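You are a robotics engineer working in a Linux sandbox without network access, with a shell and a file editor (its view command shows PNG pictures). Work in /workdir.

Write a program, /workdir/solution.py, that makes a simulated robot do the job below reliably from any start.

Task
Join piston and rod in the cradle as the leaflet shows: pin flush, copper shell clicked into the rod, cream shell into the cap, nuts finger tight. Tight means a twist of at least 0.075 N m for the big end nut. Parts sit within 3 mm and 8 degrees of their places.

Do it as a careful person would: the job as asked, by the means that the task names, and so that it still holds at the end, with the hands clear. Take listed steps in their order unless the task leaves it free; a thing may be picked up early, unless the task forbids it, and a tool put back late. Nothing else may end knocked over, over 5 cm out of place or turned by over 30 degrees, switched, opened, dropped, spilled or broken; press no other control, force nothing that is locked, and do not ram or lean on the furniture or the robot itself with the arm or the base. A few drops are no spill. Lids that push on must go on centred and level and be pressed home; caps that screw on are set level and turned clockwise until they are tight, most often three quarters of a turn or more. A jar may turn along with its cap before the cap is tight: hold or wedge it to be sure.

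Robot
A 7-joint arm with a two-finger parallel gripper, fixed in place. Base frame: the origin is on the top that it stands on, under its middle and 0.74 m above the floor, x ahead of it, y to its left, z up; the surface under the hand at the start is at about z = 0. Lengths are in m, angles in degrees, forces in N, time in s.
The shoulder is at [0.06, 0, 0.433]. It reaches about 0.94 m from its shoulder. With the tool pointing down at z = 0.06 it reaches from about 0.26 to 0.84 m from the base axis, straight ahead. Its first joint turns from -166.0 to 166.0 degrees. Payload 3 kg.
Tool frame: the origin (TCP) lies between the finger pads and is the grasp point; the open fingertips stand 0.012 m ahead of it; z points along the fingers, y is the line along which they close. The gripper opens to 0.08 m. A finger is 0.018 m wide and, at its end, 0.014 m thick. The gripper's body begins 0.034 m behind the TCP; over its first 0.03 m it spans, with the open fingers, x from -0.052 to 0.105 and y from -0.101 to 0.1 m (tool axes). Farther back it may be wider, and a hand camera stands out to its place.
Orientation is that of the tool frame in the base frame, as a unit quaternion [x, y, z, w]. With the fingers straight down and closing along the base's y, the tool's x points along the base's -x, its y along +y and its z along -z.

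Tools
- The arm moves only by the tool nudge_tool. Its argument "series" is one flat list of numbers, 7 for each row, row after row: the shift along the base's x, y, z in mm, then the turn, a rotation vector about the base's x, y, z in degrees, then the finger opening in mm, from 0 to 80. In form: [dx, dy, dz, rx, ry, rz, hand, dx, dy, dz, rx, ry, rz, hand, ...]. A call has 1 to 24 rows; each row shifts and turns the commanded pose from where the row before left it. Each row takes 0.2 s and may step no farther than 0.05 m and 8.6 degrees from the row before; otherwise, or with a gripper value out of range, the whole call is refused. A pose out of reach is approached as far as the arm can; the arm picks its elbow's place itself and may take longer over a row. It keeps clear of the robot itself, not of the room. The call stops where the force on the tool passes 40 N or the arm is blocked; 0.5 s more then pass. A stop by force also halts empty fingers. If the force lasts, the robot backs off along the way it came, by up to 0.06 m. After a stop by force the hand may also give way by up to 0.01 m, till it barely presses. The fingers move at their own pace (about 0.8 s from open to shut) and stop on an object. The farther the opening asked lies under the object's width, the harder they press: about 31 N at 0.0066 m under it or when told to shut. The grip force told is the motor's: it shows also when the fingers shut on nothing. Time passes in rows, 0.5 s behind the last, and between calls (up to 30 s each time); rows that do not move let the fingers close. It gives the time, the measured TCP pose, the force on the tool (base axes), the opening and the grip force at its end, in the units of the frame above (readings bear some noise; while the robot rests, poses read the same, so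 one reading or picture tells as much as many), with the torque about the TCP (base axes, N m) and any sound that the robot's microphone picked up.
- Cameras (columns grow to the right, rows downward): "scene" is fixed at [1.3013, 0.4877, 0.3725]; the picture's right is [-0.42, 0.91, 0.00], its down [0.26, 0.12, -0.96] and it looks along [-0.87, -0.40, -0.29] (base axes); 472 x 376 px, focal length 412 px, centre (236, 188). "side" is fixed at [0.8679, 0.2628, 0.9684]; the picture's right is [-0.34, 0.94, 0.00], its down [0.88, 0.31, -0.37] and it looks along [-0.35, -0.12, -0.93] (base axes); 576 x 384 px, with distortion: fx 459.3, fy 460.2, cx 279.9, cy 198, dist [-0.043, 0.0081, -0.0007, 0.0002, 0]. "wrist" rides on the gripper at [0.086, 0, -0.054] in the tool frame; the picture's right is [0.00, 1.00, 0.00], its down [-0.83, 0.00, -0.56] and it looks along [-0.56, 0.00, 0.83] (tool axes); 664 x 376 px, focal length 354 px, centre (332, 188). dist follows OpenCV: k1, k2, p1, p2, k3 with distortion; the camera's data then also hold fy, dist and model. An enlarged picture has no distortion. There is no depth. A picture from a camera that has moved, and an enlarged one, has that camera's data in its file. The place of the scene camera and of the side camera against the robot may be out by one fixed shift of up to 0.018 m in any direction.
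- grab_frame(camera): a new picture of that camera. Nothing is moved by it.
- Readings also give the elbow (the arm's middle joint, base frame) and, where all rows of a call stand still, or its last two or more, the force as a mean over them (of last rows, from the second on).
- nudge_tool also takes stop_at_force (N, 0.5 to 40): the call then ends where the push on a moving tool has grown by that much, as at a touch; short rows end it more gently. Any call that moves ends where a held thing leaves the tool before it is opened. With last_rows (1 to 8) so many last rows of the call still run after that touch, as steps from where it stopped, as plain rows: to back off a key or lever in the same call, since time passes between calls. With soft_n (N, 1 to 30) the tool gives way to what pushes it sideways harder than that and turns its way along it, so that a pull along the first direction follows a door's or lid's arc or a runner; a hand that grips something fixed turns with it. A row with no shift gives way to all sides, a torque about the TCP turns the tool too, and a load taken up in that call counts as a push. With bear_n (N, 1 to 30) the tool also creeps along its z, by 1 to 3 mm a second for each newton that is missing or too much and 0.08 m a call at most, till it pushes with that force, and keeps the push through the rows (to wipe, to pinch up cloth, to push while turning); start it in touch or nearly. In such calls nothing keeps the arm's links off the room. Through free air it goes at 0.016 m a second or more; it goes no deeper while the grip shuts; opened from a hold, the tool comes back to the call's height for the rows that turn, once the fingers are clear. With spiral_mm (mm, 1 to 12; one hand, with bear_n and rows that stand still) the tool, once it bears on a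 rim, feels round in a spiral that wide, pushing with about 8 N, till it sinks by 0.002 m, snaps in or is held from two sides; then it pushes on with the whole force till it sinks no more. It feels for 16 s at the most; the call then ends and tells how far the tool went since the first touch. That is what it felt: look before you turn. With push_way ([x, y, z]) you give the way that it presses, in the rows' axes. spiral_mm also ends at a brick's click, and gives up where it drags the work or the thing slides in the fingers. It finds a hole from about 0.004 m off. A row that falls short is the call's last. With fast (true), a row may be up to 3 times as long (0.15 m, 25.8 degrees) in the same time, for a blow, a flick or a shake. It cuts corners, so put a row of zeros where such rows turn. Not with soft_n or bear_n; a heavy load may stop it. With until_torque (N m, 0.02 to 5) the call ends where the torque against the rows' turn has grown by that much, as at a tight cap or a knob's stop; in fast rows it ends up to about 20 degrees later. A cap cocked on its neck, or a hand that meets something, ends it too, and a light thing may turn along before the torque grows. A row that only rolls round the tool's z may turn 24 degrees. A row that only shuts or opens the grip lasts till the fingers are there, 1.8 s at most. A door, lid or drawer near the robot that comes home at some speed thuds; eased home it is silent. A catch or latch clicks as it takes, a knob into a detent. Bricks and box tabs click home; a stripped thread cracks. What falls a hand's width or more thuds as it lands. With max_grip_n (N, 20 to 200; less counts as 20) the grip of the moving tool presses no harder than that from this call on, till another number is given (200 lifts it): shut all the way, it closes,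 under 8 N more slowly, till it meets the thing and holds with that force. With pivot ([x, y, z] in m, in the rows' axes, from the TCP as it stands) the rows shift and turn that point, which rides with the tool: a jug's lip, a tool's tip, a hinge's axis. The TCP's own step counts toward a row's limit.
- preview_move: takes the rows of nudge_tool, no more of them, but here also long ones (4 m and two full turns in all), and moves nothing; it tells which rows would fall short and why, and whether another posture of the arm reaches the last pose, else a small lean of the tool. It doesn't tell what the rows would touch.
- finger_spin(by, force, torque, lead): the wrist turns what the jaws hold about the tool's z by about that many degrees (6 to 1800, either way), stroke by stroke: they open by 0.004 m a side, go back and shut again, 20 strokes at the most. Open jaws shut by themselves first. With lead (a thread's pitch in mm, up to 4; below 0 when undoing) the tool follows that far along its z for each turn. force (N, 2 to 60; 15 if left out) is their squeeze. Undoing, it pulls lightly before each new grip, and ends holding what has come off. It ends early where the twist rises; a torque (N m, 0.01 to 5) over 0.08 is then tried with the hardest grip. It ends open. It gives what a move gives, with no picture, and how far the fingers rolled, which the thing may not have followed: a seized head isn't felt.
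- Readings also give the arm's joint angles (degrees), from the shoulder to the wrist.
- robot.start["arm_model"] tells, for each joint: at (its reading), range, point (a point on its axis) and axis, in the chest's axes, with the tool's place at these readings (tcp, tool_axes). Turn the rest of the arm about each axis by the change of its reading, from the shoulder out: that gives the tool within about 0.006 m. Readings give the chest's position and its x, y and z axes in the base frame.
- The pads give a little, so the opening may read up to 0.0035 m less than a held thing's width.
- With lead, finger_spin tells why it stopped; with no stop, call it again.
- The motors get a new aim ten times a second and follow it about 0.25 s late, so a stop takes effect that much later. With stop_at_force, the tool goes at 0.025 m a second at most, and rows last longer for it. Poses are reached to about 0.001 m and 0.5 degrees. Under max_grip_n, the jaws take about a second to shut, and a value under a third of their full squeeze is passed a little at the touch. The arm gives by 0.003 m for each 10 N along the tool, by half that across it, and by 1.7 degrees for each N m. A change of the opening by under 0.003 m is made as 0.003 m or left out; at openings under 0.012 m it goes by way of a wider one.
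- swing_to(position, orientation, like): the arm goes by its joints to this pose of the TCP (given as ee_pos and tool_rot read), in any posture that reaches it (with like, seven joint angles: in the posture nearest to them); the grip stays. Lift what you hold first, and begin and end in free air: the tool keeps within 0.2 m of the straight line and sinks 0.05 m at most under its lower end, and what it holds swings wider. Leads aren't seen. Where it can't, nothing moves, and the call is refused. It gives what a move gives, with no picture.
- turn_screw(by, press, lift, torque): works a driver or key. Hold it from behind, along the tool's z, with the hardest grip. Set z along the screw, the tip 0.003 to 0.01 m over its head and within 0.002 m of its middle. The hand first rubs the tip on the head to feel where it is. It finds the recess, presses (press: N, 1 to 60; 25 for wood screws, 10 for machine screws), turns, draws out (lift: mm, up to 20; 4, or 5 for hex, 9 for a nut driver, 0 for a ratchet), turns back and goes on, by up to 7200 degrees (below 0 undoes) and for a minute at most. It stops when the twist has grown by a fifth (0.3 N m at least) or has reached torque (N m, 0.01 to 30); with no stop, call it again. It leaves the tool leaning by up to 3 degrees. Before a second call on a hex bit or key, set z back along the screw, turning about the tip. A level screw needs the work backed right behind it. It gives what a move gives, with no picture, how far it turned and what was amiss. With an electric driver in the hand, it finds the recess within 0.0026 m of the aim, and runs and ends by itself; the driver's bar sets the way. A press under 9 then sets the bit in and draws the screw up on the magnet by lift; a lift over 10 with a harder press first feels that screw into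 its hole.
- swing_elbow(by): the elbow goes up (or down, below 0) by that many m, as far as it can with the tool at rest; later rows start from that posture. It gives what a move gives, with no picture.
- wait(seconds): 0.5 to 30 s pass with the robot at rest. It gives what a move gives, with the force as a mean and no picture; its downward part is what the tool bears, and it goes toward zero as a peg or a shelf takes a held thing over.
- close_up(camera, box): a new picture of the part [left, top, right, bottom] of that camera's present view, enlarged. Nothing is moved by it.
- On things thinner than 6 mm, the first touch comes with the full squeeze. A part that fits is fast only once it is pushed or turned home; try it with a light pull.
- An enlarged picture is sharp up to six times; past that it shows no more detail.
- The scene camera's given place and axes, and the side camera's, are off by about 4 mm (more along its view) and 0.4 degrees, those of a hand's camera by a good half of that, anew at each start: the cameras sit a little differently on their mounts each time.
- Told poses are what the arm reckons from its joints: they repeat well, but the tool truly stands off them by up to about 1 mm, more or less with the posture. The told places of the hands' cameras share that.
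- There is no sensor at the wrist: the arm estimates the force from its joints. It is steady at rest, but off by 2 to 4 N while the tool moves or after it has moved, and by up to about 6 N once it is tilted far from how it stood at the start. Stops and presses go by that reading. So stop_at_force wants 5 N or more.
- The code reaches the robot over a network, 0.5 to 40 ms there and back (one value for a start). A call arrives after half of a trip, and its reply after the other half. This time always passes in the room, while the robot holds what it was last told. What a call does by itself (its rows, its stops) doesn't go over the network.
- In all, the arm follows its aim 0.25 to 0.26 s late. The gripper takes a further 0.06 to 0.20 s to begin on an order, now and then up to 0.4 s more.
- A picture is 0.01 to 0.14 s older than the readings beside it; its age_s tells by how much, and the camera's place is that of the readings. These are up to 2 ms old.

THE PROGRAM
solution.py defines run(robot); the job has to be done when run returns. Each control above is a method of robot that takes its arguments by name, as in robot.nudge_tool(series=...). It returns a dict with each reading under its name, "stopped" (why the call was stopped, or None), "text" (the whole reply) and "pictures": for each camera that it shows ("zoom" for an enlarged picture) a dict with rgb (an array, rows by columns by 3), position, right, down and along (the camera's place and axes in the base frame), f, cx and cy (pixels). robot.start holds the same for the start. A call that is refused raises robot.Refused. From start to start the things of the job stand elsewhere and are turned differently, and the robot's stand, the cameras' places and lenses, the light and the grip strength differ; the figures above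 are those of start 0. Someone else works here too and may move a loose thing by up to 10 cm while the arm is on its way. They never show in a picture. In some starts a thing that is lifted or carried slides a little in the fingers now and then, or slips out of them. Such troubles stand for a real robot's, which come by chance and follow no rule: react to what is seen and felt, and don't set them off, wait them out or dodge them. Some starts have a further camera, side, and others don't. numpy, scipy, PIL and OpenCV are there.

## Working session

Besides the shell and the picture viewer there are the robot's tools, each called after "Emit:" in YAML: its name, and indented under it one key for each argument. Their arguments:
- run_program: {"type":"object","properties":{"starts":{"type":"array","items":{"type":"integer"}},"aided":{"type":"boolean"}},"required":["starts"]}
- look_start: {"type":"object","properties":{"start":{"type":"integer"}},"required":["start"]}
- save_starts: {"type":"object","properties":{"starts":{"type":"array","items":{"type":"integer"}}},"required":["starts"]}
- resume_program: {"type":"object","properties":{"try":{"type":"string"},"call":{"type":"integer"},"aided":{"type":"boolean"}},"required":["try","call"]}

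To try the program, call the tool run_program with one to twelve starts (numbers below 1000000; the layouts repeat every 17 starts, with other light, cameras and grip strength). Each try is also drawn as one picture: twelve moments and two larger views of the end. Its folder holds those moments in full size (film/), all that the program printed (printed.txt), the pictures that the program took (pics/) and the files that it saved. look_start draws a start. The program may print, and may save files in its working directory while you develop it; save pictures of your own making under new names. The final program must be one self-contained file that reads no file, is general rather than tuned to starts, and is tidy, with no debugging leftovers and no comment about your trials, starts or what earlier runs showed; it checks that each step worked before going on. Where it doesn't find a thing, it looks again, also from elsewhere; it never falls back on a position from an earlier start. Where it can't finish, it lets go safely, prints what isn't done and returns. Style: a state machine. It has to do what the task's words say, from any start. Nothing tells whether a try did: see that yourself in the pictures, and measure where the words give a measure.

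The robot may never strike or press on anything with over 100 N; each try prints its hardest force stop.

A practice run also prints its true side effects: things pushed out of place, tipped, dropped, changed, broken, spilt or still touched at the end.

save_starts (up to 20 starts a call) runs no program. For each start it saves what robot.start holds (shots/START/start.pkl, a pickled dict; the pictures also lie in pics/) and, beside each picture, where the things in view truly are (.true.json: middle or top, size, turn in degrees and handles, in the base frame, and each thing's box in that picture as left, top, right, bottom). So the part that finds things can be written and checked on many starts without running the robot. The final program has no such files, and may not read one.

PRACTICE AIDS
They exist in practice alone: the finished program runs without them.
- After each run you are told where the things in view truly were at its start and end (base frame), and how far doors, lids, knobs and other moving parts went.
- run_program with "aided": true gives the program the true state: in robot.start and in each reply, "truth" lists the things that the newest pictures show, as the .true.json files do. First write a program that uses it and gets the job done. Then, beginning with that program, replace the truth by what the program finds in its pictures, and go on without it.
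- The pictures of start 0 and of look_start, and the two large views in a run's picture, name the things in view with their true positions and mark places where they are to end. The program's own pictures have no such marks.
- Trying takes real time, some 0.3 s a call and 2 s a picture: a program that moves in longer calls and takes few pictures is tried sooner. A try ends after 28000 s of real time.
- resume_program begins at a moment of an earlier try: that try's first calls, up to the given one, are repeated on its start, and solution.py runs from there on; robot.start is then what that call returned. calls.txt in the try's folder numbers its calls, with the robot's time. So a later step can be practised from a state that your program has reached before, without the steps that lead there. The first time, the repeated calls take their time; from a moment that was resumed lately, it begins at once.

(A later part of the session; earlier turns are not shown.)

```bash
cd /workdir; ls; wc -l src/*.py; cat src/h_steps.py
```

```text
build.sh
dev
pics
runs
shots
solution.py
src
start0
   252 src/a_geometry.py
    89 src/b_models.py
   290 src/c_vision.py
   317 src/d_arm.py
   220 src/e_bench.py
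   263 src/f_sight.py
   245 src/g_hand.py
   527 src/h_steps.py
   151 src/i_job.py
  2354 total


# ------------------------------------------------------------------------------------- steps

def tilt_of(tool):
    """How far the fingers lean from straight down; below zero where the camera is then under the hand."""
    return np.copysign(angle(tool[:3, 2], -EZ), tool[2, 0])


class Step:
    """One step of the leaflet: where a part belongs, how it gets there and how that is checked."""
    approach = ()               # the part's poses on its way in, relative to its seat
    retries = [(x * mm, y * mm) for mm in (0.8, 1.6) for x, y in [(1, 0), (-1, 0), (0, 1), (0, -1)]]    # mm aside
    ahead = 0.012               # how much of the way ahead the aiming picture has to show
    removable = True            # whether a part that sits badly is taken out and fitted anew
    rests = None                # the part's rests, if this step wants another one than its first

    def __init__(self, job, part, hosts=()):
        self.arm, self.bench, self.sight, self.hand = job.arm, job.bench, job.sight, job.hand
        self.part, self.hosts = part, hosts

    def seats(self):
        """The poses in which the part is fitted."""
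        raise NotImplementedError

    def suits(self, tool):
        """What it costs to hold the part with this pose of the tool in the seat's frame; None if it won't do."""
        return 0

    def choices(self):
        """The seats that the part may be brought to."""
        return self.seats()

    def plan(self):
        options = [(grasp, [seat @ stage @ twin for stage in self.approach], cost)
                   for twin, grasp in product(self.part.twins, self.part.grasps)
                   if (cost := self.suits(twin @ grasp.tool)) is not None for seat in self.choices()]
        picks = self.hand.picks(self.part, list(dict.fromkeys(grasp for grasp, _, _ in options)))
        return next(self.hand.plans(self.part, picks, options, self.hosts), None)

    def measure_hosts(self):
        """Measure anew what the part goes onto: the cap lies loose, and the rod has play in its fork."""
        bench = self.bench
        if bench.cap in self.hosts:
            self.sight.measure(bench.cap)
        if bench.rod in self.hosts:
            self.measure_rod()

    def measure_rod(self):
        """Measure the standing rod, and lean it back into its fork if it has caught on a prong."""
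        bench, boss = self.bench, self.bench.cradle @ ROD_SEAT @ ROD_BOSS
        for pushes_left in (2, 1, 0):
            seen = self.sight.examine(bench.rod, *StandRod.SIGHTING, [bench.fixture])
            if seen.agreement < 0.48:
                raise Setback('the rod is not where it was left')
            bench.rod.pose, proud = seen.pose, apart(boss, seen.pose @ ROD_BOSS)[0]
            if proud < 4 or not pushes_left:
                return
            self.hand.shove(boss, proud, 10 - 2 * pushes_left, [bench.rod])

    def prepare(self):
        """Measure what this step needs; returns the step that can be done now, with its plan."""
        self.measure_hosts()
        self.sight.measure(self.part)
        plan = self.plan()
        return (self, plan) if plan else LayDown(self, self.part, self.rests).prepare()

    def aim(self):
        self.hand.aim(self.hosts, self.ahead)

    def enter(self, hover, goal, slack):
        """Take the held part from where it hovers into a fit, aiming anew until it goes in; returns the mm left."""
        hand, way, planned = self.hand, unit((goal - hover)[:3, 3]), self.seats()[0]
        across = np.delete(goal[:3, :3], np.abs(way @ goal[:3, :3]).argmax(), 1)
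        for aside in [(0, 0), (0, 0), *self.retries]:
            hand.move(hover)
            self.aim()
            if hand.cramped(goal, self.hosts) or apart(inverse(hand.hold), hand.plan.grasp.tool)[1] > 12:
                raise Setback(f'the {self.part.name} sits too crooked in the fingers')
            offset = across @ aside * MM + (self.seats()[0] - planned)[:3, 3]
            hand.move(moved(hover, offset + way * 1.5 * MM))
            left = hand.push(moved(goal, offset))
            if left < slack:
                return left
        hand.move(hover)
        raise Setback(f'the {self.part.name} does not go in')

    def let_go(self, gap=8):
        self.hand.release(gap)
        self.part.engaged = True

    def convinced(self, seen):
        return seen.agreement > 0.45

    def inspect(self, *how):
        """Measure the part in its seat; returns its shift (mm) and turn (degrees) from there."""
        part = self.part
        part.pose = seat = self.seats()[0]
        seen = self.sight.examine(part, *how, self.hosts)
        if not self.convinced(seen):
            raise Lost(part, 'is not in its place')
        part.pose = seen.pose
        error = inverse(seat) @ part.pose
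        return error[:3, 3] / MM, Rotation.from_matrix(error[:3, :3]).as_rotvec(degrees=True)

    def require(self, condition, fault):
        if not condition:
            self.part.engaged &= not self.removable
            raise Setback(f'the {self.part.name} {fault}')

    def finish(self):
        self.part.fitted = True

    def join(self, host):
        """Count the part as a piece of its host from now on."""
        host.shape = host.shape.joined(self.part.shape, inverse(host.pose) @ self.seats()[0])
        self.part.pose, self.part.fitted = None, True


class SeatPiston(Step):
    approach = shift(y=-35, z=30), shift(z=13), shift()

    def seats(self):
        return [self.bench.cradle @ PISTON_SEAT]

    def suits(self, tool):
        return abs(tilt_of(tool) + 24) / 20 if tool[1, 2] > 0.1 and tilt_of(tool) > -50 else None

    def fit(self, plan):
        _, hover, seat = plan.path
        floor = seat @ shift(z=-0.7)
        if self.enter(hover, floor, 7) > 2.5:
            self.hand.push(floor, force=9)
        self.let_go()
        self.hand.withdraw()

    def check(self):
        off, turned = self.inspect([(160, 210), range(-20, 201, 20), (45, 60)], spread(1.5, [2, 2, 4]),
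                                   [shift(z=z) @ T for z in (0, 4) for T in wobbles(PISTON)])
        self.require(np.linalg.norm(off) < 2.2 and np.linalg.norm(turned) < 4, 'does not sit squarely in the cup')


class StandRod(Step):
    approach = (turn(x=ROD_LEAN) @ shift(y=-12, z=50) @ turn(x=3), turn(x=ROD_LEAN) @ shift(z=29) @ turn(x=3),
                turn(x=ROD_LEAN + 3), shift())
    retries = [(side * mm, 0) for mm in (0.6, 1.2, 1.8, *np.arange(0.3, 2.2, 0.15), 2.5, 3) for side in (1, -1)]
    SIGHTING = ([(210, 260), [*range(-40, 61, 20), *range(120, 221, 20)], (20, 35)], spread(1.5, 2),
                [turn(x, y, z) for x, y, z in product(range(-6, 7, 2), repeat=3)])

    def seats(self):
        return [pose(apply(self.bench.piston.pose, EZ * PIN_HEIGHT * MM), (self.bench.cradle @ ROD_SEAT)[:3, :3])]

    def suits(self, tool):
        return abs(abs(tilt_of(tool)) - 72) / 15 + 2 * (tilt_of(tool) < 0) if 55 < abs(tilt_of(tool)) < 95 else None

    def prepare(self):
        """Lay the rod aside if it has fallen against the piston, and see that the piston has not been turned."""
        rod, piston, aside = self.part, self.bench.piston, LayDown(self, self.part)
        if rod.shape.boxes.gap(rod.pose, piston.shape.boxes.at(piston.pose))[0] < 10 and (plan := aside.plan()):
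            return aside, plan
        piston.fitted = False
        SeatPiston(self, piston, [self.bench.fixture]).check()
        piston.fitted = True
        return super().prepare()

    def fit(self, plan):
        _, hover, upright, seat = plan.path
        self.enter(hover, upright, 2.5)
        axis = self.seats()[0][:3, 0]
        leaning = [pose(seat[:3, 3]) @ turn(*axis * a) @ pose(R=seat[:3, :3]) for a in (8, 6, 4, 2, 0.7)]
        self.hand.push(*leaning, force=8)
        if apart(self.part.pose, seat)[1] > 4:
            self.hand.move(upright, hover)
            raise Setback('the rod does not go into the fork')
        self.let_go()
        self.hand.withdraw()

    def check(self):
        off, turned = self.inspect(*self.SIGHTING)
        self.require(np.linalg.norm(off) < 2.8 and np.linalg.norm(turned) < 6, 'does not stand as it should')


class InsertPin(Step):
    approach = shift(x=-75, z=15), shift(x=-58), shift(x=-27)
    ahead = 0
    removable = False
    ends = ()                   # the seats along whose x the fingertips have room to push
    END = shift(x=-PIN_LENGTH / 2)

    def seats(self):
        return [self.bench.piston.pose @ shift(z=PIN_HEIGHT) @ twin for twin in HALF_TURNS]

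    def choices(self):
        return self.ends

    def suits(self, tool):
        if tool[0, 3] < 0 < tool[0, 2] and -34 < tilt_of(tool) < -14:
            return abs(tilt_of(tool) + 20) / 10 + 4 * abs(tool[2, 1])

    def prepare(self):
        efforts = [min(self.hand.costs(paths, [0] * len(paths), self.hosts, [self.part])[0] + costs)
                   for paths, costs in (pushes(seat @ self.END) for seat in self.seats())]
        self.ends = [seat for seat, effort in zip(self.seats(), efforts) if effort <= min(efforts) + 1.5]
        return super().prepare()

    def fit(self, plan):
        _, hover, inside = plan.path
        self.enter(hover, inside, 3)
        self.let_go()
        self.hand.withdraw()
        self.push_home(6)

    def push_home(self, force):
        """Push with shut fingertips until they meet the piston's boss, which leaves the pin flush with it."""
        seat = max(self.seats(), key=lambda seat: seat[:3, 0] @ (seat - self.part.pose)[:3, 3])
        self.hand.shove(seat @ self.END, apart(seat, self.part.pose)[0], force, [self.part, *self.hosts])

    def convinced(self, seen):
        return super().convinced(seen) and any(shows(view, PIN_HOLE, seen.pose @ end)
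                                               for view, end in product(seen.views, HALF_TURNS))

    def check(self):
        for pushes_left in (2, 1, 0):
            off, _ = self.inspect([(140, 190), (30, 45, 135, 150), (20, 35)], spread([3, 0.1, 0.1], 0.1),
                                  [shift(x=x) for x in range(-36, 37)])
            if abs(off[0]) < 1.8:
                return
            self.require(pushes_left, 'is not flush')
            self.push_home(11 - 2 * pushes_left)


class ClickShell(Step):
    approach = shift(z=45), shift(z=26), shift(z=2.5)
    SIGHTING = ([(140, 190), range(0, 360, 20), (40, 55)], spread(1.5, [5, 1, 1]),
                [shift(z=z) @ turn(x=a) for z in range(5) for a in range(-60, 61, 3)])
    SHALLOW = [grasp for a in range(-60, 61, 10) for grasp in      # the fingertips stay clear of the bowl
               fan(turn(x=a) @ shift(z=-21.5) @ ALONG_BORE, 19.6, [13.6], angles=[0])]

    def __init__(self, job, part, host, seat):
        super().__init__(job, part, [host])
        self.host, self.seat = host, seat

    def seats(self):
        seat = self.host.pose @ self.seat
        return [seat] if self.host.fitted or angle(seat[:3, 2], EZ) < 3 else []

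    def prepare(self):
        self.arm.heard.clear()
        self.measure_hosts()
        if any(np.linalg.norm(apply(seat, SHELL.middle) - self.part.middle) < 14 * MM for seat in self.seats()):
            self.inspect(*self.SIGHTING)
            return LayDown(self, self.part, grasps=self.SHALLOW).prepare()
        if self.seats():
            self.sight.measure(self.part)
            if plan := self.plan():
                return self, plan
        host_to_blame = not self.host.fitted and (not self.seats() or self.hand.picks(self.part, self.part.grasps))
        return LayDown(self, self.host if host_to_blame else self.part).prepare()

    def fit(self, plan):
        _, hover, above = plan.path
        self.enter(hover, above, 2.5)
        self.let_go(4)
        self.press(above @ shift(z=-2.5) @ plan.grasp.tool)

    def press(self, tool):
        """Press the shell home with the shut fingertips."""
        arm = self.arm
        arm.glide(tool @ shift(z=-14))
        arm.set_grip(0)
        if 'snap' not in arm.heard:
            arm.press(tool @ shift(z=4), 36)
        arm.glide(tool @ shift(z=-45))
        arm.set_grip(60)

    def check(self):
        for presses_left in (2, 1, 0):
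            self.measure_hosts()
            if not self.seats():
                raise Lost(self.part, f'is no longer in the {self.host.name}')
            off, turned = self.inspect(*self.SIGHTING)
            self.require(abs(off[0]) < 2.5 and np.abs(turned).max() < 7, 'lies askew')
            if ('snap' in self.arm.heard and abs(off[2]) < 2) or (not presses_left and abs(off[2]) < 0.5):
                return
            self.require(presses_left, 'does not click in')
            tools = [self.seats()[0] @ grasp.tool for grasp in self.part.grasps]
            self.press(self.hand.reach([[T @ shift(z=-45), T] for T in tools], 0, 0, [self.part, self.host])[-1])

    def finish(self):
        self.arm.heard.clear()
        self.join(self.host)


class FitCap(Step):
    approach = shift(z=62), shift(z=STUD_TOP - ROD_LENGTH + 4), shift()
    rests = [ON_FACE, UPRIGHT, UPSIDE_DOWN]

    def seats(self):
        return [self.bench.rod.pose @ shift(z=ROD_LENGTH)]

    def suits(self, tool):
        tilt = tilt_of(tool)
        return abs(tilt - 64) / 15 + 3 * (tilt < 0) if 0 < tilt < 85 or -50 < tilt < -30 else None

    def prepare(self):
        if 'pop' in self.arm.heard:
            self.part.shape, self.bench.cream.fitted = CAP, False
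            raise Lost(self.bench.cream, 'has been knocked out of the cap')
        return super().prepare()

    def fit(self, plan):
        _, hover, seat = plan.path
        self.enter(hover, seat @ shift(z=-0.5), 4)
        self.let_go()
        self.hand.withdraw()

    def check(self):
        off, turned = self.inspect([(150, 200), [*range(-40, 41, 20), *range(140, 221, 20)], (20, 35)], spread(1.5, 2),
                                   [shift(z=z) @ turn(x=a) for z in range(0, 25, 2) for a in range(-9, 10, 3)])
        self.require(np.linalg.norm(off) < 2 and np.linalg.norm(turned) < 4, 'does not sit down on the rod')

    def finish(self):
        self.join(self.bench.rod)


class RunNut(Step):
    approach = shift(z=35), shift(z=24), shift()
    removable = False
    START = 8.0                 # mm over its seat at which the nut meets the stud
    HIGH = 16.0                 # mm over the seat at which the tool can turn all round above the cap's back
    LOW = 14.0                  # mm over the seat at which it can turn by 30 degrees to either side of the bore
    TIGHT = 0.15                # N m

    def __init__(self, job, part, side):
        super().__init__(job, part, [job.bench.rod])
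        self.side = side

    def seats(self):
        return [self.bench.rod.pose @ shift(y=self.side * STUD_Y, z=ROD_LENGTH + CAP_HEIGHT + NUT_HEIGHT / 2)]

    def suits(self, tool):
        return 3 * abs(tool[1, 1]) if tool[2, 2] < -0.99 else None

    def aim(self):
        """Measure the stud itself in one picture with the nut: a push beside it would tip the rod."""
        view, rod, nut = self.hand.aim(ahead=0.008), self.bench.rod, [(NUT, self.part.pose)]
        cap, aside = match(CAP, [rod.pose @ shift(z=ROD_LENGTH)], view, 5, 0.3)[0], shift(y=self.side * STUD_Y)
        stud = refine(STUD, cap @ aside, [view], spread([1, 1, 0.1], 0.1), (1.5, 1, 0.7, 0.4), [(CAP, cap)], nut)
        if agreement(STUD, stud, [view], [(CAP, cap), *nut]) < 0.45:
            raise Setback(f'the stud of the {self.part.name} is not where it was')
        rod.pose = moved(rod.pose, (stud - rod.pose @ shift(z=ROD_LENGTH) @ aside)[:3, 3])

    def fit(self, plan):
        self.enter(plan.path[1], moved(plan.path[2], self.seats()[0][:3, 2] * (self.START - 2) * MM), 2.4)
        self.hand.part, self.part.engaged = None, True
        self.spin(1080)
        self.hand.withdraw(20)

    def spin(self, by):
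        """Turn the nut by so many degrees; returns whether it came tight."""
        reply = self.arm.call('finger_spin', by=float(by), force=20, lead=PITCH, torque=self.TIGHT)
        self.arm.aim, self.arm.grip = self.arm.pose, self.arm.opening
        return 'torque' in (reply['stopped'] or '')

    def roll(self, T):
        """The angle, about the stud, from the rod's bore to the y of a frame."""
        x, y = (inverse(self.seats()[0]) @ T)[:2, 1]
        return np.degrees(np.arctan2(y, x))

    def tool(self, level, roll):
        return self.seats()[0] @ shift(z=level) @ turn(z=roll - 90) @ turn(y=180)

    def locate(self):
        """Measure the nut from where the hand is; returns its height and how far aside the tool has to aim."""
        part, seat = self.part, self.seats()[0]
        view = self.arm.picture(seat[:3, 3], 0.025)
        strays = [seat @ shift(z=z) @ turn(z=a) for z in range(10) for a in range(0, 60, 10)]
        seen = self.sight.track(part, [view], strays, 2, spread([0.5, 0.5, 2], [2, 2, 10]), hosts=self.hosts)
        if seen.agreement < 0.45:
            raise Lost(part, 'is not on its stud')
        part.pose = seen.pose
        off = (inverse(seat) @ part.pose)[:3, 3]
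        return off[2] / MM, self.arm.drift(view) + seat[:3, :2] @ off[:2]

    def straddle(self, level, aside):
        """Put the open fingers beside the flats that lie most nearly across the bore; returns their roll."""
        arm, flats = self.arm, (self.roll(self.part.pose) + 22) % 60 - 22
        now, least = self.roll(arm.pose), np.degrees(arm.q[6]) - 30         # leaves the wrist room for a stroke
        rolls = np.linspace(now, now + least + (flats - now - least) % 180, 4)
        path = [self.tool(max(level, self.HIGH) + 2, roll) for roll in rolls] + [self.tool(level, rolls[-1])]
        arm.glide(*[moved(T, aside) for T in path])
        return flats

    def run_down(self):
        """Turn the nut nearly down to its seat, with wide strokes above the cap's back."""
        for _ in range(5):
            height, aside = self.locate()
            if height < 0.9:
                return
            drop = min(height - 0.4, 3 * PITCH)
            self.straddle(max(self.HIGH + drop, self.LOW + height), aside)
            self.spin(360 * drop / PITCH)

    def tighten(self):
        """Turn the nut with short strokes beside the cap's back, until it refuses to go on time after time."""
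        refusals = 0
        height, aside = self.locate()
        for _ in range(26):
            self.require(height < 1.5, 'does not run down its stud')
            flats = self.straddle(self.LOW + max(height, 0), aside)
            stroke = min(flats + 30, 40)
            tight = self.spin(stroke)
            height, aside = self.locate()
            followed = (flats - self.roll(self.part.pose) + 10) % 60 - 10
            refusals = refusals + 1 if tight or followed < 0.4 * stroke else 0
            if refusals >= (2 if tight else 3) and height < 0.9:
                return
        raise Setback(f'the {self.part.name} does not come tight')

    def check(self):
        paths = [[self.tool(level, roll) for level in (45, 25)] for roll in (0, 180)]
        self.hand.reach(paths, 0, 21, [self.part, *self.hosts])
        self.run_down()
        self.tighten()
        self.hand.withdraw()

    def finish(self):
        self.join(self.bench.rod)


class LayDown(Step):
    """Lays a part down in another place or attitude, from which a step can be done."""

    def __init__(self, step, part, rests=None, grasps=None):
        super().__init__(step, part)
        self.step, self.rests, self.grasps = step, rests or part.rests, grasps

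    def prepare(self):
        plan = self.plan()
        self.require(plan, 'cannot be got at')
        return self, plan

    def holds(self, picks, rest):
        """The best ways (cost, grasp, attitude, rest) to hold the part over level ground in or near a rest."""
        part, ways = self.part, []
        about = pose(part.shape.middle)
        for up in np.unique(np.round([(rest @ twin)[2, :3] for twin in part.twins], 4) + 0, axis=0):
            lying = aligning(up, EZ)
            for grasp, lean in product(picks, (0, 5, -5, 10, -10, 15, -15, 20, -20)):
                attitude = lying @ about @ turn(*grasp.tool[:3, 1] * lean) @ inverse(about)
                tool = moved(attitude, -EZ * apply(attitude, part.shape.corners)[:, 2].min()) @ grasp.tool
                if tool[2, 2] < -0.4:
                    room = (HAND + WRIST).gap(tool, LEVEL)[0] - 2
                    if room > 1 and fingers(grasp.opening).gap(tool, LEVEL)[0] > -1:
                        cost = picks[grasp][0] + abs(lean) / 5 + 3 * np.exp(-room / 4)
                        ways.append((cost, grasp, attitude, lying, lean))
        return sorted(ways, key=lambda way: way[0])[:6]

    def ways(self, picks, rest):
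        """Plans that lay the part in a rest, the cheap ones first and each with another outcome."""
        part, bench, options, places, outcomes = self.part, self.bench, [], {}, set()
        choices = product(self.holds(picks, rest), bench.free_spots(part), range(0, 360, 30))
        for (_, grasp, attitude, lying, lean), (cost, spot), yaw in choices:
            frame = pose(spot) @ turn(z=yaw) @ pose(-apply(lying, part.shape.middle))
            low = bench.rested(part.shape, frame @ attitude)
            path = [moved(low, EZ * 0.04), low]
            places[id(path)] = bench.rested(part.shape, frame @ lying)
            options.append((grasp, path, cost + abs(lean) / 5))
        for plan in self.hand.plans(part, picks, options):
            plan.outcome = places[id(plan.path)]
            if (outcome := plan.outcome.round(3).tobytes()) not in outcomes:
                outcomes.add(outcome)
                yield plan

    def prospect(self, place):
        """What the step would cost with the part in some place."""
        with self.bench.supposing({self.part: place}):
            plan = self.step.plan()
        return plan.cost if plan else np.inf

    def far_prospect(self, place):
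        """What it would cost to take the part from some place and lay it in the rest that the step wants."""
        part = self.part
        with self.bench.supposing({part: place}):
            holds = self.holds(self.hand.picks(part, part.grasps + part.other_grasps), self.rests[0])
        return holds[0][0] if holds else np.inf

    def plan(self):
        """A way to where the step can be done; else to where it can after one more; else any way."""
        picks = self.hand.picks(self.part, self.grasps) if self.grasps else self.hand.any_picks(self.part)
        for prospect, rest in product([self.prospect, self.far_prospect, lambda place: 0], self.rests):
            rated = ((plan.cost + prospect(plan.outcome), plan) for plan in islice(self.ways(picks, rest), 40))
            if hopeful := list(islice(((cost, plan) for cost, plan in rated if np.isfinite(cost)), 5)):
                return min(hopeful, key=lambda pair: pair[0])[1]

    def fit(self, plan):
        low = self.hand.landing(plan.path[-1], plan.tools[-1])
        self.hand.move(moved(low, EZ * 8 * MM))
        self.hand.set_down(low)
        self.part.pose = plan.outcome

    def check(self):
        self.sight.measure(self.part)

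    def finish(self):
        """Laying a part down completes no step."""


class Clear(LayDown):
    """Moves a part in good time from a place where the standing rod would shut it off."""

    def assembly(self):
        bench, rod = self.bench, self.bench.cradle @ ROD_SEAT
        return {bench.piston: bench.cradle @ PISTON_SEAT, bench.rod: rod, bench.cap: rod @ shift(z=ROD_LENGTH)}

    def needed(self):
        with self.bench.supposing({**self.assembly(), self.part: moved(self.part.pose, -0.7 * MM * EZ)}):
            later = cheapest(self.hand.any_picks(self.part))
        return later > 3 and later > cheapest(self.hand.any_picks(self.part)) + 1

    def prepare(self):
        self.sight.measure(self.part)
        return super().prepare()

    def prospect(self, place):
        with self.bench.supposing({**self.assembly(), self.part: place}):
            return cheapest(self.hand.picks(self.part, self.part.grasps))
```

```bash
cd /workdir; cat src/i_job.py; cat build.sh
```

```text
# ------------------------------------------------------------------------------ state machine

class Job:
    """The states of the job; each does its work and returns the next one."""
    PATIENCE = 12               # rounds that one step of the leaflet may take

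    def __init__(self, robot):
        self.arm, self.bench = Arm(robot), Bench()
        self.sight = Sight(self.arm, self.bench)
        self.hand = Hand(self.arm, self.bench, self.sight)
        bench = self.bench
        self.steps = [SeatPiston(self, bench.piston, [bench.fixture]),
                      StandRod(self, bench.rod, [bench.piston, bench.fixture]),
                      InsertPin(self, bench.pin, [bench.piston, bench.rod]),
                      ClickShell(self, bench.copper, bench.rod, shift(z=ROD_LENGTH)),
                      ClickShell(self, bench.cream, bench.cap, turn(y=180)),
                      FitCap(self, bench.cap, [bench.rod]),
                      RunNut(self, bench.nuts[0], 1),
                      RunNut(self, bench.nuts[1], -1)]
        self.precautions = [Clear(step, step.part) for step in self.steps[2:]]
        self.task = self.plan = None
        self.fall = None        # a loose part that has just been lost, and its last pose
        self.oriented = False
        self.rounds = Counter()

    def run(self):
        state = self.orient
        while state:
            try:
                state = state()
            except Lost as loss:
                print(f'Setback: {loss}.')
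                self.fall = None if loss.part.engaged else (loss.part, loss.part.pose)
                loss.part.pose, loss.part.engaged = None, False
                state = self.recover
            except Setback as setback:
                print(f'Setback: {setback}.')
                self.hand.regrets += self.plan.tools if self.plan else []
                state = self.recover

    def undone(self):
        return [step for step in self.steps if not step.part.fitted]

    def orient(self):
        self.sight.find_cradle()
        self.sight.calibrate()
        self.oriented = True
        return self.choose

    def choose(self):
        self.plan = None
        if not self.undone():
            return self.review
        self.task = step = self.undone()[0]
        if self.fall:
            return self.trace_fall
        if self.bench.missing():
            return self.search
        if step.part is self.bench.rod and self.precautions:
            return self.make_room
        self.rounds[step] += 1
        if self.rounds[step] > self.PATIENCE:
            return self.leave
        if step.part.engaged:
            return self.check
        self.task, self.plan = step.prepare()
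        return self.fetch

    def trace_fall(self):
        fall, self.fall = self.fall, None
        with suppress(Unreachable):
            self.sight.find_leaflet()
        self.sight.search_perches(*fall)
        return self.choose

    def search(self):
        """Find the missing parts; one that shows nowhere on the bench may have dropped into its seat."""
        if self.sight.survey():
            return self.choose
        step, missing = self.task, self.bench.missing()
        print(f'Setback: the {missing[0].name} is nowhere to be seen.')
        self.rounds['vain searches'] += 1
        if self.rounds['vain searches'] > 2:
            return self.leave
        if missing == [step.part] and step.seats():
            step.part.pose, step.part.engaged = step.seats()[0], True
            return self.check
        return self.search

    def make_room(self):
        precaution = self.precautions[0]
        self.rounds[precaution] += 1
        if self.rounds[precaution] > 3 or not precaution.needed():
            self.precautions.remove(precaution)
            return self.choose
        self.task, self.plan = precaution.prepare()
        return self.fetch

    def fetch(self):
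        self.hand.pick(self.task.part, self.plan)
        self.hand.carry(self.plan.path[0], self.plan.place_posture)
        self.hand.aim()
        return self.fit

    def fit(self):
        self.task.fit(self.plan)
        return self.check

    def check(self):
        self.task.check()
        self.task.finish()
        return self.choose

    def review(self):
        """Make sure that the later steps have not undone the first ones."""
        for check in [self.task.measure_rod, *(step.check for step in self.steps[:3])]:
            try:
                check()
            except Setback as setback:
                print(f'In doubt: {setback}.')
        return self.leave

    def recover(self):
        self.plan = None
        self.rounds['setbacks'] += 1
        if self.rounds['setbacks'] > 3 * self.PATIENCE:
            return self.leave
        if self.hand.part:
            self.hand.put_back()
        self.hand.back_off()
        if not self.oriented:
            return self.orient
        with suppress(Unreachable):
            self.sight.follow_cradle()
        return self.choose

    def leave(self):
        with suppress(Setback):
            if self.hand.part:
                self.hand.put_back()
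        with suppress(Setback):
            if self.oriented:
                self.sight.retire()
        undone = ', '.join(step.part.name for step in self.undone())
        print(f'Not fitted: {undone}.' if undone else 'Piston and rod are joined.')


def run(robot):
    Job(robot).run()
#!/bin/bash
cd /workdir
cat src/*.py "$@" > solution.py
cat src/*.py > dev/sol.py
```

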